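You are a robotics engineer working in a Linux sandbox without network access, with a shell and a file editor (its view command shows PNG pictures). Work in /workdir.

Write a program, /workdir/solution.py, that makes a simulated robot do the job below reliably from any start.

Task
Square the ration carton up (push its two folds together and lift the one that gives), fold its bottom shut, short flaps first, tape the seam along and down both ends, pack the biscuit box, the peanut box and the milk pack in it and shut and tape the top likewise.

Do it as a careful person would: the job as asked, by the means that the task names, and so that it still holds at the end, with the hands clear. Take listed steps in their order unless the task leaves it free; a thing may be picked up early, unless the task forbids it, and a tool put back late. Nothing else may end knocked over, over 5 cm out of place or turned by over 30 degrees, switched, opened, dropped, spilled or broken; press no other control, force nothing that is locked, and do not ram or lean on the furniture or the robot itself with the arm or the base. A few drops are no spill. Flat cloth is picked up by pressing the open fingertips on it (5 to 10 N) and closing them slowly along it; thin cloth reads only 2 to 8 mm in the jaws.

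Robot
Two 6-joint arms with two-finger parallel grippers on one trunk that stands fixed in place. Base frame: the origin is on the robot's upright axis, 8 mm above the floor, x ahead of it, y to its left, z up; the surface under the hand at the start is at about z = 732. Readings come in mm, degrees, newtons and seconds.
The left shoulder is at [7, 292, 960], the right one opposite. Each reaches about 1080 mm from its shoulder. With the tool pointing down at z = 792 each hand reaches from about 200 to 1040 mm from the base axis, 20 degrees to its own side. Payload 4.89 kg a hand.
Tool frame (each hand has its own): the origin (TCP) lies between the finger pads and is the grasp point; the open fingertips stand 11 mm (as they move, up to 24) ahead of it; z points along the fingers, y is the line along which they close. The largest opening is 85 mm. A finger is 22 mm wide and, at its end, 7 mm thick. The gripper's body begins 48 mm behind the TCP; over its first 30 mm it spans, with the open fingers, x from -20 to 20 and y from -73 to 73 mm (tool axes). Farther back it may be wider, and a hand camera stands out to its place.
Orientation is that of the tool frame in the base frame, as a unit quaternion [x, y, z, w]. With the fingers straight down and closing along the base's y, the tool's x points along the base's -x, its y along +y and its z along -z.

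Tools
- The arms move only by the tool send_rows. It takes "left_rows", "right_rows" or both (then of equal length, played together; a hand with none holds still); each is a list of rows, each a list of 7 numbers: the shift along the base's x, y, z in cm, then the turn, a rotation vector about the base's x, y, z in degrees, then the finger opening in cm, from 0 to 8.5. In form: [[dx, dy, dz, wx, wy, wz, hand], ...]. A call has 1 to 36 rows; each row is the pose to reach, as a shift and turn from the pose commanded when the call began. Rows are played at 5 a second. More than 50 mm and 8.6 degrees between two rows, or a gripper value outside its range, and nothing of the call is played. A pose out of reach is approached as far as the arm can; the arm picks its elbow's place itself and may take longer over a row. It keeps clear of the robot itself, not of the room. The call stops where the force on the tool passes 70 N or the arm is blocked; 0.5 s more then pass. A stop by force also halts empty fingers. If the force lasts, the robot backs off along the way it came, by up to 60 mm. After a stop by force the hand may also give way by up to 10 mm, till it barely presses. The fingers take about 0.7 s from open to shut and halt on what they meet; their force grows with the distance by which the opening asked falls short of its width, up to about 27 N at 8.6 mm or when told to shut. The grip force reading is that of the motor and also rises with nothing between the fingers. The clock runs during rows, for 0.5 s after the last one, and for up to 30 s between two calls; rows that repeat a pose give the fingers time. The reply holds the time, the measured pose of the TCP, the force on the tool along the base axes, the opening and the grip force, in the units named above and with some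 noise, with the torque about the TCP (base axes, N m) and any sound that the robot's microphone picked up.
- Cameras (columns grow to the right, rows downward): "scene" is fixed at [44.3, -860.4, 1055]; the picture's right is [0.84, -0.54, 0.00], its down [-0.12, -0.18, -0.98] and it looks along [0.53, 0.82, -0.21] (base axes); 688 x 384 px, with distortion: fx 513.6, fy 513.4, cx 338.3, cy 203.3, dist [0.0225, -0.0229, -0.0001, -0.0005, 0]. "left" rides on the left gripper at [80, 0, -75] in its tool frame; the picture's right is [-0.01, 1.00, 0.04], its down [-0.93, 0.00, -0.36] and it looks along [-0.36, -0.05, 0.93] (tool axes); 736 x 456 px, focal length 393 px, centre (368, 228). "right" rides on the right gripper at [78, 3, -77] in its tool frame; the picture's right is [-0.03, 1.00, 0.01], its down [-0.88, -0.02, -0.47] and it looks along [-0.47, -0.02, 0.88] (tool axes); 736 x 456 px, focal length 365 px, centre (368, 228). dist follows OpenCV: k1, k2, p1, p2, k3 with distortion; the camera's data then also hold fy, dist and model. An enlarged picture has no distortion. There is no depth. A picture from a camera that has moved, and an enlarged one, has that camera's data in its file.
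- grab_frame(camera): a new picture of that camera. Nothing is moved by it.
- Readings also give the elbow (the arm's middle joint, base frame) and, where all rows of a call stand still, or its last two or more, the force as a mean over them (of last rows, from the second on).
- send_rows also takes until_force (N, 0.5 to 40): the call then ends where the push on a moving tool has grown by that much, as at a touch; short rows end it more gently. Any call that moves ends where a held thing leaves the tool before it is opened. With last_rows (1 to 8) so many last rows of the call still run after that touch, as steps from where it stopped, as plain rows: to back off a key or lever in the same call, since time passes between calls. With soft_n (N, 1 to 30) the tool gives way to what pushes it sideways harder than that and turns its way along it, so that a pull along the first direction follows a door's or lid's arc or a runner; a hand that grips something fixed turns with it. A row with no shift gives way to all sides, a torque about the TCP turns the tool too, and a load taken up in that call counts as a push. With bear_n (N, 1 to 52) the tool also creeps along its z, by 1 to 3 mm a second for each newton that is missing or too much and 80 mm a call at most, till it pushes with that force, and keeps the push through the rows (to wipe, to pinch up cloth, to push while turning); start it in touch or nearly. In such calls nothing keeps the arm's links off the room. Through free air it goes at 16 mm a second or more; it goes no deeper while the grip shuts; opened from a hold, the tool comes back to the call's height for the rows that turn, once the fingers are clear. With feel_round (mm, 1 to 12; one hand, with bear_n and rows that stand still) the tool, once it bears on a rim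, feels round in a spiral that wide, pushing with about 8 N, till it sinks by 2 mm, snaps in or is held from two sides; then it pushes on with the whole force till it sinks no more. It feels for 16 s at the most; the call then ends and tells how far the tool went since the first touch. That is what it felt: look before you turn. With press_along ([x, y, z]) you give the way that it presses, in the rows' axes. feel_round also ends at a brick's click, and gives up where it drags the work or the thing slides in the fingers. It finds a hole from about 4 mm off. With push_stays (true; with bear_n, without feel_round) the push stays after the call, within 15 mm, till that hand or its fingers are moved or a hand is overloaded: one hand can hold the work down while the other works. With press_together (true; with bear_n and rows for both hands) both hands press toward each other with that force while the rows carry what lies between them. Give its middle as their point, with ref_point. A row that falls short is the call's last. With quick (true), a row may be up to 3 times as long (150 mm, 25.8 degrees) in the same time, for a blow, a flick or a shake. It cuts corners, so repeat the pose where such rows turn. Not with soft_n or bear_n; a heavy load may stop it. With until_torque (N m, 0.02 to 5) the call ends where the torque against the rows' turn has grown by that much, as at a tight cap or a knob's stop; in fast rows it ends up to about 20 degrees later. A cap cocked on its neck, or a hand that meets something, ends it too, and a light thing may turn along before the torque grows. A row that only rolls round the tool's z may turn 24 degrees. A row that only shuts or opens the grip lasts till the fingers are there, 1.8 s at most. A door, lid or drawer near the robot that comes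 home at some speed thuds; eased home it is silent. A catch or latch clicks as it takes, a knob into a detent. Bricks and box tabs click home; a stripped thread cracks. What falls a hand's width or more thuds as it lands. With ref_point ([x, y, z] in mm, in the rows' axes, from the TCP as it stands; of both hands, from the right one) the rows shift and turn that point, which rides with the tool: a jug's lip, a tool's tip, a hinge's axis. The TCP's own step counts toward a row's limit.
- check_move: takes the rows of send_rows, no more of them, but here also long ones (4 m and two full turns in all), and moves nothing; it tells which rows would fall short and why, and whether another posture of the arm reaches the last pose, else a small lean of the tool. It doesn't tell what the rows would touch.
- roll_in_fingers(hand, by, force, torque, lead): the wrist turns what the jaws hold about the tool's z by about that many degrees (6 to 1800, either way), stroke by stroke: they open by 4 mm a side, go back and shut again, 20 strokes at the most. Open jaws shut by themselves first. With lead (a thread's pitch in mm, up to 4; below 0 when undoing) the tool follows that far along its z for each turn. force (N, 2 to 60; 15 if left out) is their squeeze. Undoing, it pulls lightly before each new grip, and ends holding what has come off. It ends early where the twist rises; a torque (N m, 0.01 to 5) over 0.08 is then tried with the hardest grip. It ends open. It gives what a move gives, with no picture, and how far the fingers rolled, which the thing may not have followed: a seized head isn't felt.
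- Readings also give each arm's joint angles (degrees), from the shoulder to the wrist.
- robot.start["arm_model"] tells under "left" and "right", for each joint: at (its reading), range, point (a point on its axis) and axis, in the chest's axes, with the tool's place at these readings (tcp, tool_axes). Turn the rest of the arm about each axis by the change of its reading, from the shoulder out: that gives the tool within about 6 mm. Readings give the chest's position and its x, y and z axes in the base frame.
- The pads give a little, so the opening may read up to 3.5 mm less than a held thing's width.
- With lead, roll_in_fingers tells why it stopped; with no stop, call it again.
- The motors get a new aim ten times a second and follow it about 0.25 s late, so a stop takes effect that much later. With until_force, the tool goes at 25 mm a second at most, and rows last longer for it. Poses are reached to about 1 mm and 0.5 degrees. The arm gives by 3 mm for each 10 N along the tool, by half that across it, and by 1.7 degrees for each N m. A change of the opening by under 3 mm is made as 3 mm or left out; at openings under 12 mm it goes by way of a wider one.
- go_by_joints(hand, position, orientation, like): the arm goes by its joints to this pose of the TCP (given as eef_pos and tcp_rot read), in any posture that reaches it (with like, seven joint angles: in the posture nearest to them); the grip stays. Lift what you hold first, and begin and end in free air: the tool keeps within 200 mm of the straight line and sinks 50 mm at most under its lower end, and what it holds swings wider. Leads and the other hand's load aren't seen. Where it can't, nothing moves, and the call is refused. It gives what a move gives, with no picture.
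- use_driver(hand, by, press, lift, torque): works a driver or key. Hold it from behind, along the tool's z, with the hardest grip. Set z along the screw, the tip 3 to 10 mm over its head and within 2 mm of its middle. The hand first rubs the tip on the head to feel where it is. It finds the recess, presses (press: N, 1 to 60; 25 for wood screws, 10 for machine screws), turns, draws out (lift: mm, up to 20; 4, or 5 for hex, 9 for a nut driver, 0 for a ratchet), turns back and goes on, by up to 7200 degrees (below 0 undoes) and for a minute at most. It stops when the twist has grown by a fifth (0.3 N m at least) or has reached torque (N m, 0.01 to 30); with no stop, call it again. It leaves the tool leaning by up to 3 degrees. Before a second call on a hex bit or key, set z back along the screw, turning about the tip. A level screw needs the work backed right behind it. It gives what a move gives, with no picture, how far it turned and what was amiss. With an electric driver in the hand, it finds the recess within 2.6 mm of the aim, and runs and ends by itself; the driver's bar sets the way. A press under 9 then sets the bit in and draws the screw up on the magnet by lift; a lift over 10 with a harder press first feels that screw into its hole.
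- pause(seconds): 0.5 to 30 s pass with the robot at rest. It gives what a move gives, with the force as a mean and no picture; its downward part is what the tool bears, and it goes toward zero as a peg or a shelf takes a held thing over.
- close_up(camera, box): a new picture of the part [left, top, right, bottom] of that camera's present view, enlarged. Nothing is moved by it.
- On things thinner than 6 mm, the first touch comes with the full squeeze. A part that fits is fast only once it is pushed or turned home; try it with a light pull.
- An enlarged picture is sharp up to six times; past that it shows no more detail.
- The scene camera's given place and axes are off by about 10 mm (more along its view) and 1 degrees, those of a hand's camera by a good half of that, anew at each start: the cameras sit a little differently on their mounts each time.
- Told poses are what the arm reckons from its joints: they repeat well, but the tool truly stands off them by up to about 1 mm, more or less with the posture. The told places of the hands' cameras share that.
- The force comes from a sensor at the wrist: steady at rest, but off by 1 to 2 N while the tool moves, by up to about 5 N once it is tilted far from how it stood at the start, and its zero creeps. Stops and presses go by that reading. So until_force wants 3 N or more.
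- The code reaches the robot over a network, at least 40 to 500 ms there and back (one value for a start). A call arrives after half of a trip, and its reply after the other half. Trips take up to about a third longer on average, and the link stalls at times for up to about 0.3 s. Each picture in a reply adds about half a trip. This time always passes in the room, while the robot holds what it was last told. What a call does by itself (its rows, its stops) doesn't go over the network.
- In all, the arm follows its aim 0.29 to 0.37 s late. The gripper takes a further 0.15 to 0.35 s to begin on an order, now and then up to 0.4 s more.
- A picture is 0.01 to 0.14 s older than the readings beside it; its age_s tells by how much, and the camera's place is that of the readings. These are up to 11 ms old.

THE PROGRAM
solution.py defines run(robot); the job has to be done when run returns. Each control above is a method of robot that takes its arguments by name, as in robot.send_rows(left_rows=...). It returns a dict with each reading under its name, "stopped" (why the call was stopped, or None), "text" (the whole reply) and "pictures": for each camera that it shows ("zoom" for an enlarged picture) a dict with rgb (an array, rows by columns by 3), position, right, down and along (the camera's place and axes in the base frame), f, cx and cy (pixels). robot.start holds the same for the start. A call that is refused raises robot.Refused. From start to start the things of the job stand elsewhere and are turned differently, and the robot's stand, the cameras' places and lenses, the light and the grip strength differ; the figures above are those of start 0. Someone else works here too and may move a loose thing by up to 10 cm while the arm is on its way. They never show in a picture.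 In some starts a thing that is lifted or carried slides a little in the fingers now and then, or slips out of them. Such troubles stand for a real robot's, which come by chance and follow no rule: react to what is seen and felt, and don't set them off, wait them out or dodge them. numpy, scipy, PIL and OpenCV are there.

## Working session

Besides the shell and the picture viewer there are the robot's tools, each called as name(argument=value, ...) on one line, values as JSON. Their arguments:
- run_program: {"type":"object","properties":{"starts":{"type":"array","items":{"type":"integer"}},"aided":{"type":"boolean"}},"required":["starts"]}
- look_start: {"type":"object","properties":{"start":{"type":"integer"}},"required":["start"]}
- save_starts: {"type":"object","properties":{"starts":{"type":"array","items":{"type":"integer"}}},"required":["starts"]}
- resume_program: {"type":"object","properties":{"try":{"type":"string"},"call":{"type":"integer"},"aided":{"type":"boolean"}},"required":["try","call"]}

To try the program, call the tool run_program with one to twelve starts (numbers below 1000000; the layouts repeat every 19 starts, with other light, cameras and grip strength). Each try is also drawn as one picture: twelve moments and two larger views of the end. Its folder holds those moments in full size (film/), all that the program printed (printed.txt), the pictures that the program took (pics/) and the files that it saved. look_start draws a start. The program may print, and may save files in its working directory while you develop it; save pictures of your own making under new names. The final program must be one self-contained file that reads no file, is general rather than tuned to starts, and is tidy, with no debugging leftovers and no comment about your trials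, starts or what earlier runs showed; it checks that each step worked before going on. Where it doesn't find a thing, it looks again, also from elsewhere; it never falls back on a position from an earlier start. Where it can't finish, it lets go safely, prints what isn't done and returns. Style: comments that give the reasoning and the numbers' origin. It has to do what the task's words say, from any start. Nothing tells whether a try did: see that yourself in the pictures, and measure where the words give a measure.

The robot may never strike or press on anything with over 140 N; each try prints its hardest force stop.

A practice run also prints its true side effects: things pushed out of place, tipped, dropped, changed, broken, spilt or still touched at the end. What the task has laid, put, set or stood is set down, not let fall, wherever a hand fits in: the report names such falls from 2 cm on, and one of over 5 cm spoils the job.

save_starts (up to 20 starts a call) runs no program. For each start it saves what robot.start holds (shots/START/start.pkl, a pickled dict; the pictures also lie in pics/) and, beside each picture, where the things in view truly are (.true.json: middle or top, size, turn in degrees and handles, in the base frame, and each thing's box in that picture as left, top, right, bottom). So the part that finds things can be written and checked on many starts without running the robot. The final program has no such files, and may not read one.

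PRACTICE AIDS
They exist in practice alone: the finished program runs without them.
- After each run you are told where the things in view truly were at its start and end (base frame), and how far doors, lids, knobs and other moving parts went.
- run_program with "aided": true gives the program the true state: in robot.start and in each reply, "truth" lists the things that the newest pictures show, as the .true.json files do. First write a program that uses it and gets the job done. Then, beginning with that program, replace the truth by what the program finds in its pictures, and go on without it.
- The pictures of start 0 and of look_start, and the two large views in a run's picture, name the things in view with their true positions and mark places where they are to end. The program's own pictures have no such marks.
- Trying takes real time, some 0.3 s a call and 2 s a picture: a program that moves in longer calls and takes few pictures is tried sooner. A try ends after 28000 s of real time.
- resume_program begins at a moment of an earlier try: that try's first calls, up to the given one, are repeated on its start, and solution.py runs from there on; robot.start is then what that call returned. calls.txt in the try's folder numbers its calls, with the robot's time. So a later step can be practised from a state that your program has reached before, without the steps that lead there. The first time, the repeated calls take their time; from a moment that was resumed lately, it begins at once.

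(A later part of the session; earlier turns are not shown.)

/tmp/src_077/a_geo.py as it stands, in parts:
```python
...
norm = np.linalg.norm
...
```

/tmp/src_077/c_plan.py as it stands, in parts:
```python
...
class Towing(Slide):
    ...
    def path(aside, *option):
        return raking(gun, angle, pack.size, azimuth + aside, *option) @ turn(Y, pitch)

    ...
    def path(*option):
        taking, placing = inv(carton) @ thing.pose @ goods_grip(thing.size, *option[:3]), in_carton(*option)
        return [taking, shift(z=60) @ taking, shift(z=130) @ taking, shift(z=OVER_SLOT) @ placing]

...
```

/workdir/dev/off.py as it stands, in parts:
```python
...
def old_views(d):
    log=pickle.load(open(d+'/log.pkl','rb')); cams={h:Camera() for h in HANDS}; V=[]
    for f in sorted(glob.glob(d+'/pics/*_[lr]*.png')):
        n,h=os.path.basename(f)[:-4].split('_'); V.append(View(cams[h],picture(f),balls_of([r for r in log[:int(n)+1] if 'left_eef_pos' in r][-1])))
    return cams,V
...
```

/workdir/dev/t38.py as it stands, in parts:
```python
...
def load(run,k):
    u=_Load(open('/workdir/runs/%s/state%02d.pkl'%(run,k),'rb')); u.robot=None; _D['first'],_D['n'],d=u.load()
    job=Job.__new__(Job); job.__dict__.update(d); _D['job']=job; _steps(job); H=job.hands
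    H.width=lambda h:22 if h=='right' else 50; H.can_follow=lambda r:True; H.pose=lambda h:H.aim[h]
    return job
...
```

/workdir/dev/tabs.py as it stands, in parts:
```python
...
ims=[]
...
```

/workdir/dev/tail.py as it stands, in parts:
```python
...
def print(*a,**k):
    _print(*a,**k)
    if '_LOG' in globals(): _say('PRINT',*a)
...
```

run_program(starts=[1011,1012,1013,1014,1015,1016,1017,1018,1019,1021])

```text
start 1011: the program ran to its end; ended at 826 s after 455 calls; force stops 0; side effects: none; picture: runs/077_start1011/film.png
truly, at the start (base frame, mm): ration carton middle [665.0, -163.0, 743.0], turned -117.0 degrees; biscuit box middle [578.0, 8.0, 762.0], turned 9.0 degrees; ration carton inside top [621.0, -141.0, 815.0], turned -117.0 degrees; peanut box middle [635.0, 165.0, 759.0], turned 126.0 degrees; milk pack middle [809.0, 79.0, 789.0], turned 66.0 degrees; ration carton back wall middle [603.0, -288.0, 752.0], turned to 178.0 degrees (shut 90.0, open 0.0); ration carton right bottom flap middle [509.0, -281.0, 745.0], turned to -0.0 degrees (shut 90.0, open 0.0); ration carton back bottom flap middle [521.0, -247.0, 752.0], turned to 0.0 degrees (shut 90.0, open 0.0); ration carton back top flap middle [684.0, -329.0, 752.0], turned to 0.0 degrees (shut 90.0, open 0.0); red tape gun middle [657.0, -584.0, 770.0], turned 63.0 degrees; ration carton front bottom flap middle [584.0, -122.0, 743.0], turned to 0.0 degrees (shut 90.0, open 0.0); ration carton left wall middle [681.0, -132.0, 749.0], turned to 2.0 degrees (shut 90.0, open 0.0); ration carton front top flap middle [747.0, -204.0, 743.0], turned to 0.0 degrees (shut 90.0, open 0.0); ration carton left bottom flap middle [603.0, -93.0, 749.0], turned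 to 0.0 degrees (shut 90.0, open 0.0); ration carton left top flap middle [759.0, -171.0, 749.0], turned to 0.0 degrees (shut 90.0, open 0.0)
truly, at the end (base frame, mm): ration carton middle [589.0, -131.0, 799.0], turned 27.0 degrees; red tape gun middle [656.0, -584.0, 770.0], turned 63.0 degrees
truly, parts that move: ration carton back wall turns from 90 (shut) to 0 (open) degrees: 178 at the start, 45.3 to 178 on the way, 92.4 at the end; ration carton right bottom flap turns from 90 (shut) to 0 (open) degrees: -0 at the start, -0 to 149.1 on the way, 89.9 at the end; ration carton back bottom flap turns from 90 (shut) to 0 (open) degrees: 0 at the start, 0 to 90.4 on the way, 90 at the end; ration carton back top flap turns from 90 (shut) to 0 (open) degrees: 0 at the start, -88.2 to 90.3 on the way, 90.3 at the end; ration carton front bottom flap turns from 90 (shut) to 0 (open) degrees: 0 at the start, -0.2 to 90.3 on the way, 90 at the end; ration carton left wall turns from 90 (shut) to 0 (open) degrees: 2 at the start, 2 to 134.7 on the way, 87.6 at the end; ration carton front top flap turns from 90 (shut) to 0 (open) degrees: 0 at the start, -87.6 to 90.3 on the way, 90.3 at the end; ration carton left bottom flap turns from 90 (shut) to 0 (open) degrees: 0 at the start, 0 to 144.3 on the way, 89.7 at the end

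start 1012: the program ran to its end; ended at 1024 s after 479 calls; force stops 0; side effects: none; picture: runs/077_start1012/film.png
truly, at the start (base frame, mm): ration carton middle [781.0, -180.0, 746.0], turned -98.0 degrees; biscuit box middle [741.0, 51.0, 766.0], turned 26.0 degrees; ration carton inside top [732.0, -173.0, 818.0], turned -98.0 degrees; peanut box middle [741.0, 138.0, 762.0], turned 30.0 degrees; milk pack middle [588.0, 161.0, 792.0], turned -180.0 degrees; ration carton back bottom flap middle [671.0, -306.0, 755.0], turned to 0.0 degrees (shut 90.0, open 0.0); ration carton right bottom flap middle [670.0, -341.0, 748.0], turned to -0.0 degrees (shut 90.0, open 0.0); ration carton back wall middle [761.0, -319.0, 755.0], turned to 178.0 degrees (shut 90.0, open 0.0); ration carton front bottom flap middle [690.0, -167.0, 746.0], turned to 0.0 degrees (shut 90.0, open 0.0); ration carton left bottom flap middle [699.0, -133.0, 752.0], turned to 0.0 degrees (shut 90.0, open 0.0)
truly, at the end (base frame, mm): ration carton middle [707.0, -193.0, 801.0], turned 167.0 degrees
truly, parts that move: ration carton back bottom flap turns from 90 (shut) to 0 (open) degrees: 0 at the start, 0 to 90.3 on the way, 90 at the end; ration carton right bottom flap turns from 90 (shut) to 0 (open) degrees: -0 at the start, -0 to 147.4 on the way, 89.7 at the end; ration carton back wall turns from 90 (shut) to 0 (open) degrees: 178 at the start, 45.3 to 178 on the way, 92.1 at the end; ration carton front bottom flap turns from 90 (shut) to 0 (open) degrees: 0 at the start, -0.3 to 90.3 on the way, 90 at the end; ration carton left bottom flap turns from 90 (shut) to 0 (open) degrees: 0 at the start, 0 to 143.6 on the way, 89.7 at the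 end; ration carton left wall turns from 90 (shut) to 0 (open) degrees: 2 at the start, 2 to 134.7 on the way, 87.9 at the end; ration carton back top flap turns from 90 (shut) to 0 (open) degrees: 0 at the start, -86.8 to 90.3 on the way, 90.3 at the end; ration carton left top flap turns from 90 (shut) to 0 (open) degrees: 0 at the start, -0.1 to 146.2 on the way, 90 at the end

start 1013: the program ran to its end; ended at 850 s after 446 calls; force stops 0; side effects: none; picture: runs/077_start1013/film.png
truly, at the start (base frame, mm): ration carton middle [741.0, -181.0, 737.0], turned -106.0 degrees; biscuit box middle [849.0, 151.0, 756.0], turned -143.0 degrees; ration carton inside top [694.0, -167.0, 809.0], turned -106.0 degrees; peanut box middle [710.0, 21.0, 752.0], turned -140.0 degrees; milk pack middle [733.0, 185.0, 779.0], turned 35.0 degrees; ration carton back bottom flap middle [614.0, -289.0, 746.0], turned to 0.0 degrees (shut 90.0, open 0.0); ration carton right bottom flap middle [608.0, -324.0, 739.0], turned to -0.0 degrees (shut 90.0, open 0.0); ration carton left bottom flap middle [667.0, -123.0, 743.0], turned to 0.0 degrees (shut 90.0, open 0.0); ration carton front bottom flap middle [653.0, -155.0, 737.0], turned to 0.0 degrees (shut 90.0, open 0.0); ration carton back wall middle [702.0, -315.0, 746.0], turned to 178.0 degrees (shut 90.0, open 0.0); ration carton left wall middle [751.0, -147.0, 743.0], turned to 2.0 degrees (shut 90.0, open 0.0)
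truly, at the end (base frame, mm): ration carton middle [732.0, -216.0, 793.0], turned 169.0 degrees
truly, parts that move: ration carton back bottom flap turns from 90 (shut) to 0 (open) degrees: 0 at the start, 0 to 90.3 on the way, 90 at the end; ration carton right bottom flap turns from 90 (shut) to 0 (open) degrees: -0 at the start, -0 to 144.9 on the way, 89.7 at the end; ration carton left bottom flap turns from 90 (shut) to 0 (open) degrees: 0 at the start, 0 to 147.7 on the way, 89.7 at the end; ration carton front bottom flap turns from 90 (shut) to 0 (open) degrees: 0 at the start, 0 to 90.3 on the way, 90 at the end; ration carton back wall turns from 90 (shut) to 0 (open) degrees: 178 at the start, 45.2 to 178 on the way, 91.5 at the end; ration carton left wall turns from 90 (shut) to 0 (open) degrees: 2 at the start, 2 to 134.8 on the way, 88.5 at the end; ration carton back top flap turns from 90 (shut) to 0 (open) degrees: 0 at the start, -87.9 to 90.3 on the way, 90.3 at the end; ration carton right wall turns from 90 (shut) to 0 (open) degrees: 2 at the start, 2 to 134.8 on the way, 88.5 at the end

start 1014: the program ran to its end; ended at 920 s after 472 calls; force stops 0; side effects: none; picture: runs/077_start1014/film.png
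truly, at the start (base frame, mm): ration carton middle [699.0, -213.0, 737.0], turned -121.0 degrees; biscuit box middle [608.0, 204.0, 755.0], turned -91.0 degrees; ration carton inside top [657.0, -187.0, 809.0], turned -121.0 degrees; peanut box middle [828.0, -49.0, 752.0], turned -117.0 degrees; milk pack middle [709.0, -28.0, 786.0], turned 4.0 degrees; ration carton back bottom flap middle [549.0, -286.0, 746.0], turned to 0.0 degrees (shut 90.0, open 0.0); ration carton right bottom flap middle [534.0, -318.0, 739.0], turned to -0.0 degrees (shut 90.0, open 0.0); ration carton back wall middle [627.0, -333.0, 746.0], turned to 178.0 degrees (shut 90.0, open 0.0); ration carton front bottom flap middle [621.0, -166.0, 737.0], turned to 0.0 degrees (shut 90.0, open 0.0); ration carton left bottom flap middle [642.0, -138.0, 743.0], turned to 0.0 degrees (shut 90.0, open 0.0); ration carton left wall middle [717.0, -183.0, 743.0], turned to 2.0 degrees (shut 90.0, open 0.0); ration carton back top flap middle [706.0, -380.0, 746.0], turned to 0.0 degrees (shut 90.0, open 0.0); ration carton front top flap middle [778.0, -260.0, 737.0], turned to 0.0 degrees (shut 90.0, open 0.0); ration carton left top flap middle [792.0, -228.0, 743.0], turned to 0.0 degrees (shut 90.0, open 0.0)
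truly, at the end (base frame, mm): ration carton middle [585.0, -135.0, 792.0], turned 30.0 degrees
truly, parts that move: ration carton back bottom flap turns from 90 (shut) to 0 (open) degrees: 0 at the start, 0 to 90.3 on the way, 90 at the end; ration carton right bottom flap turns from 90 (shut) to 0 (open) degrees: -0 at the start, -0 to 146.4 on the way, 89.7 at the end; ration carton back wall turns from 90 (shut) to 0 (open) degrees: 178 at the start, 45 to 178 on the way, 92.7 at the end; ration carton front bottom flap turns from 90 (shut) to 0 (open) degrees: 0 at the start, 0 to 90.3 on the way, 90 at the end; ration carton left bottom flap turns from 90 (shut) to 0 (open) degrees: 0 at the start, 0 to 145.5 on the way, 89.7 at the end; ration carton left wall turns from 90 (shut) to 0 (open) degrees: 2 at the start, 2 to 135 on the way, 87.3 at the end; ration carton back top flap turns from 90 (shut) to 0 (open) degrees: 0 at the start, -88.2 to 90.3 on the way, 90.3 at the end; ration carton front top flap turns from 90 (shut) to 0 (open) degrees: 0 at the start, -87.8 to 90.3 on the way, 90.3 at the end
Letting go, because the peanut box was not gripped.

start 1015: the program ran to its end; ended at 861 s after 453 calls; force stops 0; side effects: none; picture: runs/077_start1015/film.png
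truly, at the start (base frame, mm): biscuit box middle [295.0, 42.0, 760.0], turned 102.0 degrees; ration carton inside top [287.0, -179.0, 814.0], turned -62.0 degrees; peanut box middle [484.0, -13.0, 757.0], turned 70.0 degrees; milk pack middle [392.0, 218.0, 792.0], turned 155.0 degrees; leaflet middle [729.0, -161.0, 873.0], turned -72.0 degrees; ration carton right top flap middle [491.0, -269.0, 745.0], turned to -0.0 degrees (shut 90.0, open 0.0); ration carton back top flap middle [477.0, -236.0, 751.0], turned to 0.0 degrees (shut 90.0, open 0.0); ration carton right wall middle [414.0, -310.0, 745.0], turned to 2.0 degrees (shut 90.0, open 0.0); red tape gun middle [538.0, -613.0, 770.0], turned 19.0 degrees; ration carton back wall middle [397.0, -279.0, 751.0], turned to 178.0 degrees (shut 90.0, open 0.0); ration carton right bottom flap middle [336.0, -352.0, 745.0], turned to -0.0 degrees (shut 90.0, open 0.0); ration carton back bottom flap middle [316.0, -322.0, 751.0], turned to 0.0 degrees (shut 90.0, open 0.0)
truly, at the end (base frame, mm): ration carton middle [457.0, -278.0, 798.0], turned 38.0 degrees; ration carton left top flap middle [446.0, -377.0, 850.0], turned to 90.0 degrees (shut 90.0, open 0.0); red tape gun middle [537.0, -613.0, 770.0], turned 20.0 degrees; ration carton left wall middle [419.0, -400.0, 798.0], turned to 88.5 degrees (shut 90.0, open 0.0); ration carton back top flap middle [526.0, -360.0, 854.0], turned to 90.3 degrees (shut 90.0, open 0.0); ration carton front top flap middle [479.0, -306.0, 854.0], turned to 90.3 degrees (shut 90.0, open 0.0); ration carton back wall middle [549.0, -388.0, 798.0], turned to 91.5 degrees (shut 90.0, open 0.0)
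truly, parts that move: ration carton right top flap turns from 90 (shut) to 0 (open) degrees: -0 at the start, -0.2 to 146.3 on the way, 90 at the end; ration carton back top flap turns from 90 (shut) to 0 (open) degrees: 0 at the start, -89.3 to 90.3 on the way, 90.3 at the end; ration carton right wall turns from 90 (shut) to 0 (open) degrees: 2 at the start, 2 to 134.9 on the way, 88.5 at the end; ration carton back wall turns from 90 (shut) to 0 (open) degrees: 178 at the start, 45.1 to 178 on the way, 91.5 at the end; ration carton right bottom flap turns from 90 (shut) to 0 (open) degrees: -0 at the start, -0 to 147.6 on the way, 89.7 at the end; ration carton back bottom flap turns from 90 (shut) to 0 (open) degrees: 0 at the start, 0 to 90.3 on the way, 90 at the end; ration carton left wall turns from 90 (shut) to 0 (open) degrees: 2 at the start, 2 to 134.9 on the way, 88.5 at the end; ration carton left bottom flap turns from 90 (shut) to 0 (open) degrees: 0 at the start, 0 to 144.7 on the way, 89.7 at the end

start 1016: the program ran to its end; ended at 799 s after 445 calls; force stops 0; side effects: none; picture: runs/077_start1016/film.png
truly, at the start (base frame, mm): ration carton middle [664.0, -227.0, 739.0], turned -91.0 degrees; biscuit box middle [840.0, 89.0, 756.0], turned -165.0 degrees; ration carton inside top [614.0, -226.0, 811.0], turned -91.0 degrees; peanut box middle [834.0, 228.0, 754.0], turned 133.0 degrees; milk pack middle [739.0, 8.0, 788.0], turned -100.0 degrees; ration carton back bottom flap middle [570.0, -365.0, 748.0], turned to 0.0 degrees (shut 90.0, open 0.0); ration carton right bottom flap middle [573.0, -400.0, 742.0], turned to -0.0 degrees (shut 90.0, open 0.0); ration carton back wall middle [661.0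, -367.0, 748.0], turned to 178.0 degrees (shut 90.0, open 0.0); ration carton right wall middle [661.0, -402.0, 742.0], turned to 2.0 degrees (shut 90.0, open 0.0); red tape gun middle [660.0, -577.0, 766.0], turned -25.0 degrees; ration carton back top flap middle [753.0, -368.0, 748.0], turned to 0.0 degrees (shut 90.0, open 0.0); ration carton right top flap middle [748.0, -403.0, 742.0], turned to -0.0 degrees (shut 90.0, open 0.0); ration carton front bottom flap middle [572.0, -225.0, 739.0], turned to 0.0 degrees (shut 90.0, open 0.0); ration carton left bottom flap middle [577.0, -190.0, 746.0], turned to 0.0 degrees (shut 90.0, open 0.0); ration carton left wall middle [664.0, -192.0, 746.0], turned to 2.0 degrees (shut 90.0, open 0.0); ration carton front top flap middle [755.0, -229.0, 739.0], turned to 0.0 degrees (shut 90.0, open 0.0)
truly, at the end (base frame, mm): ration carton middle [707.0, -196.0, 795.0], turned 167.0 degrees
truly, parts that move: ration carton back bottom flap turns from 90 (shut) to 0 (open) degrees: 0 at the start, -1.5 to 90.3 on the way, 90 at the end; ration carton right bottom flap turns from 90 (shut) to 0 (open) degrees: -0 at the start, -0 to 146.8 on the way, 89.7 at the end; ration carton back wall turns from 90 (shut) to 0 (open) degrees: 178 at the start, 45 to 178 on the way, 92.7 at the end; ration carton right wall turns from 90 (shut) to 0 (open) degrees: 2 at the start, 2 to 135 on the way, 87.3 at the end; ration carton back top flap turns from 90 (shut) to 0 (open) degrees: 0 at the start, -88.2 to 90.3 on the way, 90.3 at the end; ration carton right top flap turns from 90 (shut) to 0 (open) degrees: -0 at the start, -0 to 144.8 on the way, 90 at the end; ration carton front bottom flap turns from 90 (shut)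 to 0 (open) degrees: 0 at the start, -1 to 90.3 on the way, 90 at the end; ration carton left bottom flap turns from 90 (shut) to 0 (open) degrees: 0 at the start, 0 to 144.6 on the way, 89.7 at the end

start 1017: the program ran to its end; ended at 977 s after 539 calls; force stops 0; side effects: none; picture: runs/077_start1017/film.png
truly, at the start (base frame, mm): ration carton middle [795.0, -145.0, 751.0], turned -55.0 degrees; biscuit box middle [776.0, 142.0, 770.0], turned -137.0 degrees; ration carton inside top [754.0, -174.0, 823.0], turned -55.0 degrees; peanut box middle [643.0, 93.0, 767.0], turned 66.0 degrees; milk pack middle [814.0, 63.0, 798.0], turned -16.0 degrees; ration carton left bottom flap middle [703.0, -167.0, 758.0], turned to 0.0 degrees (shut 90.0, open 0.0); ration carton front bottom flap middle [720.0, -198.0, 751.0], turned to 0.0 degrees (shut 90.0, open 0.0); ration carton back bottom flap middle [800.0, -312.0, 760.0], turned to 0.0 degrees (shut 90.0, open 0.0); ration carton left wall middle [775.0, -117.0, 758.0], turned to 2.0 degrees (shut 90.0, open 0.0); ration carton right bottom flap middle [824.0, -339.0, 754.0], turned to -0.0 degrees (shut 90.0, open 0.0); ration carton back wall middle [875.0, -260.0, 760.0], turned to 178.0 degrees (shut 90.0, open 0.0)
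truly, at the end (base frame, mm): ration carton middle [718.0, -71.0, 807.0], turned 158.0 degrees
truly, parts that move: ration carton left bottom flap turns from 90 (shut) to 0 (open) degrees: 0 at the start, 0 to 145.8 on the way, 89.7 at the end; ration carton front bottom flap turns from 90 (shut) to 0 (open) degrees: 0 at the start, -1.5 to 90.3 on the way, 90 at the end; ration carton back bottom flap turns from 90 (shut) to 0 (open) degrees: 0 at the start, -1.5 to 90.3 on the way, 90 at the end; ration carton left wall turns from 90 (shut) to 0 (open) degrees: 2 at the start, 2 to 135 on the way, 87.7 at the end; ration carton right bottom flap turns from 90 (shut) to 0 (open) degrees: -0 at the start, -0 to 145.4 on the way, 89.7 at the end; ration carton back wall turns from 90 (shut) to 0 (open) degrees: 178 at the start, 45 to 178 on the way, 92.3 at the end; ration carton left top flap turns from 90 (shut) to 0 (open) degrees: 0 at the start, 0 to 145.2 on the way, 90 at the end; ration carton front top flap turns from 90 (shut) to 0 (open) degrees: 0 at the start, -88.2 to 90.3 on the way, 90.3 at the end

start 1018: the program ran to its end; ended at 890 s after 483 calls; force stops 0; side effects: none; picture: runs/077_start1018/film.png
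truly, at the start (base frame, mm): ration carton middle [456.0, -147.0, 737.0], turned -78.0 degrees; biscuit box middle [401.0, 203.0, 755.0], turned -81.0 degrees; ration carton inside top [407.0, -157.0, 809.0], turned -78.0 degrees; peanut box middle [333.0, 54.0, 752.0], turned -35.0 degrees; milk pack middle [440.0, 66.0, 784.0], turned -97.0 degrees; red tape gun middle [529.0, -539.0, 764.0], turned 34.0 degrees; ration carton right top flap middle [577.0, -300.0, 739.0], turned to -0.0 degrees (shut 90.0, open 0.0); ration carton back top flap middle [574.0, -265.0, 746.0], turned to 0.0 degrees (shut 90.0, open 0.0); ration carton right wall middle [492.0, -318.0, 739.0], turned to 2.0 degrees (shut 90.0, open 0.0); ration carton left top flap middle [534.0, -95.0, 743.0], turned to 0.0 degrees (shut 90.0, open 0.0); ration carton back wall middle [485.0, -284.0, 746.0], turned to 178.0 degrees (shut 90.0, open 0.0); leaflet middle [797.0, -205.0, 868.0], turned -80.0 degrees; ration carton right bottom flap middle [406.0, -336.0, 739.0], turned to -0.0 degrees (shut 90.0, open 0.0); ration carton left wall middle [448.0, -113.0, 743.0], turned to 2.0 degrees (shut 90.0, open 0.0); ration carton front top flap middle [545.0, -128.0, 737.0], turned to 0.0 degrees (shut 90.0, open 0.0); ration carton back bottom flap middle [395.0, -303.0, 746.0], turned to 0.0 degrees (shut 90.0, open 0.0)
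truly, at the end (base frame, mm): ration carton middle [468.0, -207.0, 792.0], turned 157.0 degrees; red tape gun middle [530.0, -539.0, 764.0], turned 34.0 degrees
truly, parts that move: ration carton right top flap turns from 90 (shut) to 0 (open) degrees: -0 at the start, -0.2 to 145.5 on the way, 90 at the end; ration carton back top flap turns from 90 (shut) to 0 (open) degrees: 0 at the start, -87.6 to 90.3 on the way, 90.3 at the end; ration carton right wall turns from 90 (shut) to 0 (open) degrees: 2 at the start, 2 to 135 on the way, 87.4 at the end; ration carton left top flap turns from 90 (shut) to 0 (open) degrees: 0 at the start, 0 to 145.9 on the way, 90 at the end; ration carton back wall turns from 90 (shut) to 0 (open) degrees: 178 at the start, 45 to 178 on the way, 92.6 at the end; ration carton right bottom flap turns from 90 (shut) to 0 (open) degrees: -0 at the start, -0 to 145.9 on the way, 89.7 at the end; ration carton left wall turns from 90 (shut) to 0 (open) degrees: 2 at the start, 2 to 135 on the way, 87.4 at the end; ration carton front top flap turns from 90 (shut) to 0 (open) degrees: 0 at the start, -88.8 to 90.3 on the way, 90.3 at the end
Letting go, because the fingers came down on the peanut box.

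start 1019: the program ran to its end; ended at 1183 s after 611 calls; force stops 0; side effects: none; picture: runs/077_start1019/film.png
truly, at the start (base frame, mm): ration carton middle [509.0, -122.0, 736.0], turned -131.0 degrees; biscuit box middle [447.0, 98.0, 756.0], turned 138.0 degrees; ration carton inside top [471.0, -90.0, 808.0], turned -131.0 degrees; peanut box middle [590.0, 196.0, 752.0], turned -171.0 degrees; milk pack middle [530.0, 24.0, 783.0], turned -23.0 degrees; leaflet middle [760.0, -280.0, 867.0], turned -94.0 degrees; ration carton left top flap middle [598.0, -153.0, 742.0], turned to 0.0 degrees (shut 90.0, open 0.0); ration carton front top flap middle [578.0, -182.0, 736.0], turned to 0.0 degrees (shut 90.0, open 0.0); ration carton back top flap middle [486.0, -288.0, 745.0], turned to 0.0 degrees (shut 90.0, open 0.0); ration carton left wall middle [532.0, -96.0, 742.0], turned to 2.0 degrees (shut 90.0, open 0.0); ration carton back wall middle [417.0, -228.0, 745.0], turned to 178.0 degrees (shut 90.0, open 0.0); red tape gun middle [417.0, -499.0, 763.0], turned 14.0 degrees
truly, at the end (base frame, mm): ration carton middle [482.0, -183.0, 792.0], turned 162.0 degrees; red tape gun middle [418.0, -499.0, 763.0], turned 15.0 degrees
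truly, parts that move: ration carton left top flap turns from 90 (shut) to 0 (open) degrees: 0 at the start, 0 to 146.4 on the way, 90 at the end; ration carton front top flap turns from 90 (shut) to 0 (open) degrees: 0 at the start, -88.2 to 90.4 on the way, 90.3 at the end; ration carton back top flap turns from 90 (shut) to 0 (open) degrees: 0 at the start, -88.5 to 90.4 on the way, 90.3 at the end; ration carton left wall turns from 90 (shut) to 0 (open) degrees: 2 at the start, 2 to 135 on the way, 92.5 at the end; ration carton back wall turns from 90 (shut) to 0 (open) degrees: 178 at the start, 45 to 178 on the way, 87.5 at the end; ration carton left bottom flap turns from 90 (shut) to 0 (open) degrees: 0 at the start, 0 to 148.4 on the way, 89.7 at the end; ration carton front bottom flap turns from 90 (shut) to 0 (open) degrees: 0 at the start, -1.5 to 90.5 on the way, 90 at the end; ration carton back bottom flap turns from 90 (shut) to 0 (open) degrees: 0 at the start, -1.5 to 90.3 on the way, 90 at the end
Letting go, because the tape did not unwind all along.
Letting go, because the biscuit box was not gripped.
Letting go, because the load slipped from the fingers.

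start 1021: the program ran to its end; ended at 1022 s after 484 calls; force stops 0; side effects: none; picture: runs/077_start1021/film.png
truly, at the start (base frame, mm): ration carton middle [406.0, -149.0, 743.0], turned -90.0 degrees; biscuit box middle [404.0, 81.0, 762.0], turned 180.0 degrees; ration carton inside top [357.0, -149.0, 814.0], turned -90.0 degrees; peanut box middle [384.0, 188.0, 759.0], turned -155.0 degrees; milk pack middle [528.0, 101.0, 788.0], turned 40.0 degrees; leaflet middle [774.0, -97.0, 873.0], turned -102.0 degrees; ration carton back top flap middle [499.0, -288.0, 751.0], turned to 0.0 degrees (shut 90.0, open 0.0); ration carton right top flap middle [495.0, -323.0, 745.0], turned to -0.0 degrees (shut 90.0, open 0.0); ration carton front top flap middle [497.0, -148.0, 743.0], turned to 0.0 degrees (shut 90.0, open 0.0); ration carton back wall middle [407.0, -289.0, 751.0], turned to 178.0 degrees (shut 90.0, open 0.0); ration carton left top flap middle [493.0, -113.0, 749.0], turned to 0.0 degrees (shut 90.0, open 0.0); ration carton right wall middle [408.0, -324.0, 745.0], turned to 2.0 degrees (shut 90.0, open 0.0); red tape gun middle [497.0, -602.0, 770.0], turned -54.0 degrees; ration carton left wall middle [406.0, -114.0, 749.0], turned to 2.0 degrees (shut 90.0, open 0.0)
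truly, at the end (base frame, mm): ration carton middle [471.0, -205.0, 798.0], turned 158.0 degrees; red tape gun middle [497.0, -605.0, 770.0], turned -54.0 degrees
truly, parts that move: ration carton back top flap turns from 90 (shut) to 0 (open) degrees: 0 at the start, -88 to 90.3 on the way, 90.3 at the end; ration carton right top flap turns from 90 (shut) to 0 (open) degrees: -0 at the start, -0 to 146.3 on the way, 90 at the end; ration carton front top flap turns from 90 (shut) to 0 (open) degrees: 0 at the start, -88.2 to 90.4 on the way, 90.3 at the end; ration carton back wall turns from 90 (shut) to 0 (open) degrees: 178 at the start, 45 to 178 on the way, 92.7 at the end; ration carton left top flap turns from 90 (shut) to 0 (open) degrees: 0 at the start, 0 to 147.3 on the way, 90 at the end; ration carton right wall turns from 90 (shut) to 0 (open) degrees: 2 at the start, 2 to 135 on the way, 87.3 at the end; ration carton left wall turns from 90 (shut) to 0 (open) degrees: 2 at the start, 2 to 135 on the way, 87.3 at the end; ration carton left bottom flap turns from 90 (shut) to 0 (open) degrees: 0 at the start, 0 to 147.2 on the way, 89.7 at the end
```

```bash
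cd /workdir && ls && ls runs 2>/dev/null | tail -20; cat dev/ends.py; diff <(cat src/*.py) solution.py | head
```

```text
dev
pics
runs
shots
solution.py
src
start0
075_start1002
075_start1003
075_start1004
075_start1005
075_start1006
075_start1007
075_start1008
075_start1009
075_start1010
076_start163
077_start1011
077_start1012
077_start1013
077_start1014
077_start1015
077_start1016
077_start1017
077_start1018
077_start1019
077_start1021
"""ends.py RUNGLOB...: the last film frame of each try, labelled -> dev/m.png"""
import sys,glob,cv2,numpy as np
ims=[]
for p in sys.argv[1:]:
    for d in sorted(glob.glob('/workdir/runs/'+p+'*')):
        im=cv2.resize(cv2.imread(sorted(glob.glob(d+'/film/*.png'))[-1]),(360,202),interpolation=cv2.INTER_AREA)
        im=(255*(im/255)**0.75).astype(np.uint8); cv2.putText(im,d.split('/')[-1],(4,14),0,0.45,(0,255,255),1); ims.append(im)
ims+=[0*ims[0]]*(-len(ims)%4)
cv2.imwrite('/workdir/dev/m.png',np.vstack([np.hstack(ims[i:i+4]) for i in range(0,len(ims),4)]))
```

```bash
cd /workdir && python3 dev/ends.py 077; cat dev/mont.py; ls runs/077_start1019 runs/077_start1019/film; ls runs/077_start1019/pics | grep png | wc -l; for d in runs/077*; do echo $d; cat $d/printed.txt; done
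```

```text
#!/usr/bin/env python3
"""mont.py out cols width files..."""
import sys
from PIL import Image, ImageDraw
out,cols,w=sys.argv[1],int(sys.argv[2]),int(sys.argv[3])
fs=sys.argv[4:]
ims=[Image.open(f).convert('RGB') for f in fs]
ims=[im.resize((w,int(im.height*w/im.width)),Image.LANCZOS) for im in ims]
h=max(im.height for im in ims)
rows=(len(ims)+cols-1)//cols
W=Image.new('RGB',(w*cols,h*rows))
for i,im in enumerate(ims):
    ImageDraw.Draw(im).text((3,3),fs[i].split('/')[-1][:-4],fill=(255,255,0))
    W.paste(im,((i%cols)*w,(i//cols)*h))
W.save(out)
runs/077_start1019:
calls.txt
film
film.png
pics
printed.txt
solution.py

runs/077_start1019/film:
00_0s.png
01_37s.png
02_88s.png
03_127s.png
04_192s.png
05_272s.png
06_426s.png
07_586s.png
08_722s.png
09_849s.png
10_1050s.png
11_1183s.png
161
runs/077_start1011
runs/077_start1012
runs/077_start1013
runs/077_start1014
Letting go, because the peanut box was not gripped.
runs/077_start1015
runs/077_start1016
runs/077_start1017
runs/077_start1018
Letting go, because the fingers came down on the peanut box.
runs/077_start1019
Letting go, because the tape did not unwind all along.
Letting go, because the biscuit box was not gripped.
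Letting go, because the load slipped from the fingers.
runs/077_start1021
```

View /workdir/dev/m.png

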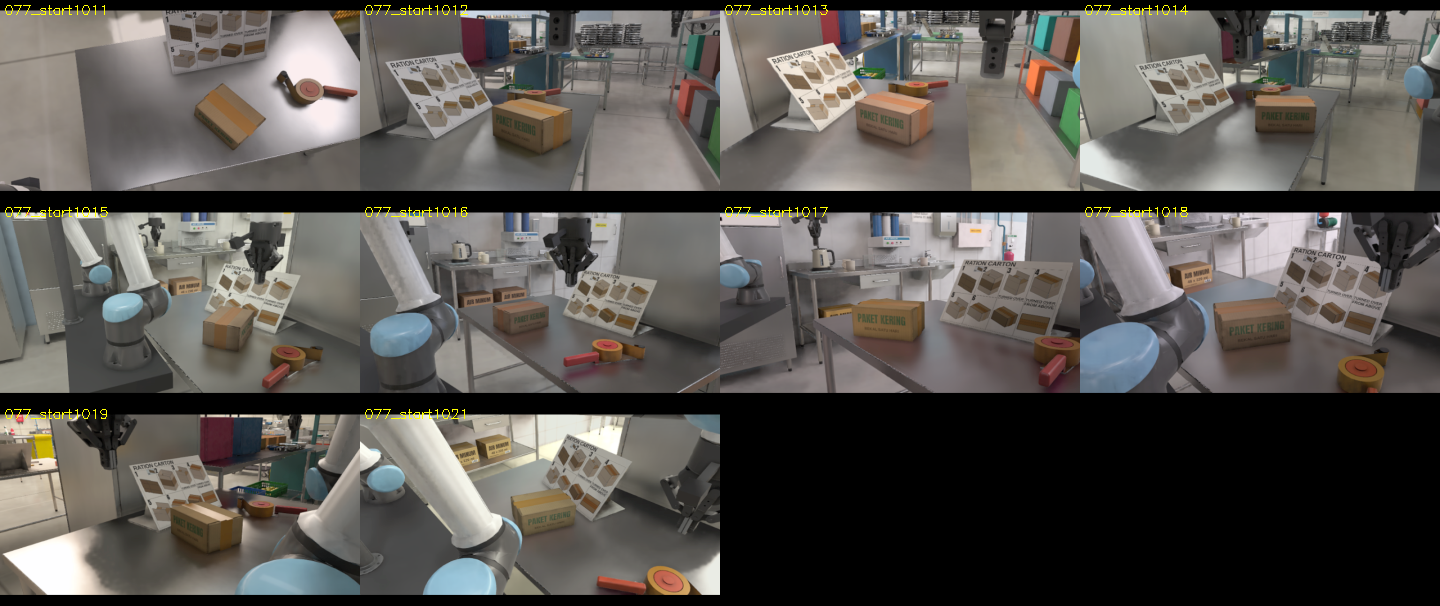

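```bash
cd /workdir && ls runs/077_start1019/pics | grep png | tr '\n' ' '; echo; head -30 runs/077_start1019/calls.txt; wc -l runs/077_start1019/calls.txt; cat runs/077_start1019/pics/$(ls runs/077_start1019/pics | grep json | tail -1); cat dev/tC.py; cat dev/tabs.py
```

```text
000_left.png 000_right.png 000_scene.png 005_left.png 006_right.png 009_left.png 010_right.png 014_left.png 015_right.png 019_left.png 020_right.png 024_left.png 025_right.png 029_left.png 030_right.png 033_left.png 034_right.png 038_right.png 042_right.png 045_right.png 049_left.png 052_left.png 056_left.png 060_left.png 063_left.png 067_left.png 071_left.png 074_left.png 078_left.png 082_left.png 083_right.png 086_left.png 087_right.png 099_left.png 100_right.png 104_left.png 105_right.png 121_left.png 122_right.png 125_left.png 126_right.png 135_left.png 136_right.png 139_right.png 140_right.png 144_left.png 145_left.png 148_left.png 149_left.png 152_left.png 153_left.png 157_right.png 166_right.png 170_right.png 173_right.png 177_left.png 186_left.png 187_right.png 190_left.png 191_right.png 200_left.png 201_right.png 204_left.png 205_right.png 213_left.png 214_right.png 217_right.png 220_right.png 223_right.png 227_right.png 236_left.png 239_left.png 278_left.png 279_right.png 284_left.png 285_right.png 289_right.png 292_right.png 295_right.png 298_right.png 307_left.png 310_left.png 345_left.png 346_right.png 349_right.png 353_left.png 356_left.png 357_right.png 364_left.png 365_right.png 368_left.png 369_right.png 377_left.png 378_right.png 381_left.png 382_right.png 389_left.png 390_right.png 393_left.png 396_left.png 399_left.png 402_left.png 413_left.png 414_right.png 417_left.png 420_left.png 423_left.png 426_left.png 440_left.png 441_right.png 444_left.png 447_left.png 451_left.png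 454_left.png 465_left.png 466_right.png 469_left.png 472_left.png 475_left.png 478_left.png 482_left.png 485_left.png 488_left.png 491_left.png 494_left.png 508_left.png 509_right.png 512_left.png 515_left.png 518_left.png 521_left.png 535_left.png 536_right.png 539_left.png 547_left.png 548_right.png 551_left.png 552_right.png 560_left.png 561_right.png 564_left.png 565_right.png 573_left.png 574_right.png 577_right.png 580_right.png 583_right.png 586_right.png 594_left.png 597_left.png 634_left.png 635_right.png 638_right.png 641_left.png 644_right.png 647_right.png 650_right.png 653_right.png 662_right.png 665_right.png 668_right.png 
1 2.5 s send_rows
2 2.8 s check_move
3 5.5 s send_rows
4 5.8 s grab_frame
5 6.2 s grab_frame
6 7.1 s check_move
7 9.9 s send_rows
8 10.1 s grab_frame
9 10.6 s grab_frame
10 11.4 s check_move
11 14.3 s send_rows
12 14.6 s grab_frame
13 14.9 s grab_frame
14 15.6 s check_move
15 19.6 s send_rows
16 19.9 s grab_frame
17 20.3 s grab_frame
18 20.8 s check_move
19 24.5 s send_rows
20 24.7 s grab_frame
21 25.1 s grab_frame
22 25.6 s check_move
23 31.0 s send_rows
24 31.2 s grab_frame
25 31.6 s grab_frame
26 32.4 s check_move
27 34.9 s send_rows
28 35.1 s grab_frame
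29 35.6 s grab_frame
30 37.1 s check_move
611 runs/077_start1019/calls.txt
{"position": [344.6, -483.7, 1158.2], "right": [0.1875, 0.9823, 0.0055], "down": [0.9284, -0.1791, 0.3255], "along": [0.3206, -0.0559, -0.9455], "f": 398.0, "cx": 368.0, "cy": 228.0, "age_s": 0.028}"""tC.py RUNGLOB...: scores of lies_in_carton in runs without the dev tail"""
exec(open('/workdir/dev/off.py').read())
ims=[]
for p in sys.argv[1:]:
  for d in sorted(glob.glob('/workdir/runs/'+p+'*')):
    F=sorted(glob.glob(d+'/pics/*_[lr]*.json')); F=[f for f in F if '/000_' not in f]; J=[json.load(open(f)) for f in F]
    cams={h:Camera() for h in HANDS}; hand=lambda f:'left' if 'left' in f else 'right'; first=True
    for i in range(8,len(F)-1):
        (p0,a0),(p1,a1)=[(np.array(j['position']),np.array(j['along'])) for j in J[i:i+2]]
        if hand(F[i])==hand(F[i+1]) and min(p0[2],p1[2])>1185 and max(a0[2],a1[2])<-0.93 and norm(p0-p1)<200:
            if first: [View(cams[hand(f)],picture(f[:-5]+'.png'),[]) for f in F[:8]]; first=False
            V=[View(cams[hand(f)],picture(f[:-5]+'.png'),[]) for f in F[i:i+2]]; table=p0[2]-468
            mid=np.mean([p+a*(table+30-p[2])/a[2] for p,a in((p0,a0),(p1,a1))],0)
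            print(d.split('/')[-1],os.path.basename(F[i]),[' '.join('%.3f'%share_inside(v,place(*mid[:2],table,-20),TINTS[n]) for v in V) for n in GOODS])
            v=V[0]; x,y=v.project(mid).astype(int); c=lambda a:cv2.getRectSubPix(np.ascontiguousarray(a,np.float32),(260,260),(float(x),float(y)))
            im=np.hstack([c(v.rgb),255*c(np.dstack([v.colour[k] for k in('red','yellow','blue')]))]).astype(np.uint8); cv2.putText(im,d.split('/')[-1],(4,14),0,0.45,(255,255,0),1); ims.append(im)
ims+=[0*ims[0]]*(-len(ims)%2)
Image.fromarray(np.vstack([np.hstack(ims[i:i+2]) for i in range(0,len(ims),2)])).save('/workdir/dev/m.png')
"""tabs.py RUN...: tab lengths from the checking views, and the wall forces."""
exec(open('/workdir/dev/off.py').read())
def contrast(views,carton,points,normal):
    across = TAPE_WIDTH / 2 + np.array([-10, -6, 6, 10])
    grid = apply(carton, np.array(points)[:, None] + np.append(across, -across)[:, None] * Y); c=np.full(len(points),-1.0)
    for view in views:
        rays, pixels = view.pose()[:3, 3] - grid.mean(1), view.project(grid)
        clear = (rays @ carton[:3, :3] @ normal > 0.2 * norm(rays, axis=1)) & (sample(view.free, pixels).min(1) > 0.99)
        steps = np.diff(np.log(sample(view.rgb, pixels) + 4).reshape(-1, 2, 2, 2, 3).mean(3), axis=2)[:, :, 0]
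        c[clear] = np.maximum(c, np.sqrt(np.maximum(steps.prod(1).sum(1), 0)))[clear]
    return c
ims=[]
for run in sys.argv[1:]:
    cams,V=load_views('runs/'+run,lambda r:'looks_bare' in r['tag']); L=open('runs/'+run+'/log.txt').read().split('\n')
    n17=[int(l.split()[0]) for l in L if 'STAGE' in l and 'tape the top' in l] or [1e9]
    F=lambda l:np.array(re.search(r'R\((.*?)\)',l)[1].split(),float); M=[l for l in L if ' R(' in l]
    fs=[]; z=None
    for i,l in enumerate(M):
        if ' lean/' in l:
            if ' lean/' not in M[i-1]: z=F(M[i-1]); fs.append('')
            fs[-1]+='%.1f/%s '%(norm((F(l)-z)[:2]),re.search(r' w \S+ (\S+)',l)[1])
    for k in range(0,len(V),2):
        views=V[k:k+2]; carton=views[0].r['known']['carton']; top=top_of(RIM_INVERTED if views[0].r['n']<n17[0] else RIM_UPRIGHT)
        out=[]; row=[]
        for v,e in zip(views,(-1,1)):
            d=np.arange(8,100); c=contrast(views,carton,[(e*END,0,top-z) for z in d],e*X); ref=np.median(c[:20])
            out.append('%s mm (%.2f)'%(d[np.argmax(np.append(c[:-1]<0.45*ref,True)&(d>20))] if ref>0 else '?',ref))
            zz,yy=np.meshgrid(np.arange(0,100),np.arange(-45,45)); P=apply(carton,np.dstack([0*zz+e*END,yy,top-zz]))
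            row.append(sample(v.rgb,v.project(P))[:,::e])
        xx,yy=np.meshgrid(np.arange(-108,108),np.arange(-45,45)); row.insert(1,sample(views[1].rgb,views[1].project(apply(carton,np.dstack([xx,yy,0*xx+top])))))
        im=(255*(np.hstack(row)/255)**0.6).astype(np.uint8); im[::4,[50,-50]]=255; im=np.ascontiguousarray(np.pad(im,((2,2),(4,4),(0,0)))); cv2.putText(im,run,(110,14),0,0.4,(0,0,255),1); ims.append(im)
        print(run,out,fs[k:k+2])
ims+=[0*ims[0]]*(-len(ims)%2)
Image.fromarray(np.vstack([np.hstack(ims[i:i+2]) for i in range(0,len(ims),2)])).save('dev/m.png')
```

```bash
cd /workdir && grep -n "^def \|^class \|    def " src/g_job.py
```

```text
10:class Job:
11:    def __init__(self, robot):
22:    def stages(self):
44:    def persist(self, stage):
57:    def let_go(self):
82:    def put_in_order(self):
98:    def carton(self):
101:    def best(self, step):
104:    def way(self, step):
107:    def hover(self, name, goals, opening=SHUT):
121:    def hover_both(self, poses, opening=SHUT):
124:    def push_between(self):
131:    def find_things(self):
136:    def drag_flat(self, route):
154:    def square_up(self):
178:        def go(path, **options):
200:    def roll(self, parts, outcome, goal):
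228:    def stand_up(self):
232:    def tip_over(self):
237:    def set_upright(self):
241:    def pull(self, route, rim):
263:    def slide_to_work(self, rim):
277:    def filling_route(self, slots):
281:    def assign_slots(self):
290:    def fold_short(self, rim):
292:        def at(angle):
305:    def fold_long(self, rim):
306:        def at(angle):
318:    def spread(self):
320:        def at(angle):
333:    def take(self, name, hand, grip, width, margin, squeezes):
349:    def hold(self, name, hand, grip, balls, way_back):
354:    def release(self, margin):
359:    def put_back(self):
370:    def tip_gun(self):
382:    def fetch_gun(self):
397:    def tow(self, route, grip):
409:    def rake(self):
424:    def ready_gun(self):
426:        def plan():
443:    def return_gun(self):
451:    def pick_up(self, name, hand, grip):
459:    def nudge(self, name):
471:    def around(self, name):
474:    def pack(self, name):
475:        def plan():
508:    def tape(self, rim):
515:    def hold_gun(self, grip):
519:    def lay_strip(self, rim):
546:    def run_tape(self, rim, grip, along, azimuth, tilt, elevation):
552:        def at(*guns):
555:        def onward(forward, up=0.0):
558:        def lean(end, zero, height, angle, force=ON_END):
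568:        def check():
614:def run(robot):
```

```bash
cd /workdir && cat > dev/fin.py <<'EOF'
"""fin.py MODE RUNGLOB: crops of final-build runs -> dev/m.png.  MODE: top | bottom | inside"""
import sys,glob,os,json,cv2,numpy as np
mode=sys.argv[1]; ims=[]
for p in sys.argv[2:]:
  for d in sorted(glob.glob('/workdir/runs/'+p+'*')):
    F={int(os.path.basename(f).split('_')[0]):f for f in glob.glob(d+'/pics/*_[lr]*.png') if '/000_' not in f}
    pairs=[n for n in sorted(F) if 'left' in F[n] and n+1 in F and 'right' in F[n+1]]
    J=lambda n:json.load(open(F[n][:-4]+'.json'))
    last=pairs[-1]; ref=[np.array(J(last+k)['position'][:2]) for k in(0,1)]; al=[np.array(J(last+k)['along']) for k in (0,1)]
    same=[n for n in pairs if all(np.linalg.norm(np.array(J(n+k)['position'][:2])-ref[k])<70 and abs(J(n+k)['along'][2]-al[k][2])<0.02 and abs(J(n+k)['position'][2]-J(last+k)['position'][2])<90 for k in(0,1))]
    print(d.split('/')[-1],same,pairs[-6:])
    if mode=='top': use=[last,last+1]
    elif mode=='bottom':
        c=[n for n in same if n<0.62*last]; use=[c[-1],c[-1]+1]
    else:
        n=[n for n in pairs if n not in same][-5]; use=[n,n+1]
    for n in use:
        im=cv2.imread(F[n]); h,w=im.shape[:2]; im=im[h//2-130:h//2+130,w//2-180:w//2+180]
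        im=(255*(im/255)**0.7).astype(np.uint8); cv2.putText(im,d.split('/')[-1]+' %d'%n,(4,14),0,0.45,(0,255,255),1); ims.append(im)
ims+=[0*ims[0]]*(-len(ims)%4)
cv2.imwrite('/workdir/dev/m.png',np.vstack([np.hstack(ims[i:i+4]) for i in range(0,len(ims),4)]))
EOF
python3 dev/fin.py top 077
```

```text
077_start1011 [79, 166, 180, 193, 258, 277, 290, 302, 314, 342, 370, 398, 410, 423, 436, 497] [410, 414, 423, 427, 436, 497]
077_start1012 [168, 182, 269, 290, 305, 317, 329, 357, 385, 412, 424, 437, 450, 523] [424, 429, 437, 441, 450, 523]
077_start1013 [165, 179, 192, 257, 277, 290, 302, 330, 358, 385, 398, 411, 424, 487] [398, 402, 411, 415, 424, 487]
077_start1014 [120, 134, 166, 180, 193, 259, 274, 287, 299, 311, 339, 364, 391, 429, 442, 455, 516] [429, 434, 442, 446, 455, 516]
077_start1015 [172, 186, 199, 263, 282, 295, 307, 335, 362, 390, 402, 415, 428, 491] [402, 406, 415, 419, 428, 491]
077_start1016 [163, 177, 190, 255, 275, 289, 301, 329, 357, 384, 397, 410, 423, 485] [397, 401, 410, 414, 423, 485]
077_start1017 [469, 482, 494, 556] [469, 473, 482, 486, 494, 556]
077_start1018 [144, 158, 189, 203, 216, 280, 299, 312, 325, 336, 364, 385, 412, 440, 453, 465, 526] [440, 444, 453, 457, 465, 526]
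077_start1019 [186, 200, 213, 278, 284, 345, 364, 377, 389, 413, 440, 465, 508, 535, 547, 560, 573, 634] [547, 551, 560, 564, 573, 634]
077_start1021 [179, 193, 206, 283, 302, 315, 328, 339, 367, 395, 432, 444, 457, 530] [432, 436, 444, 448, 457, 530]
```

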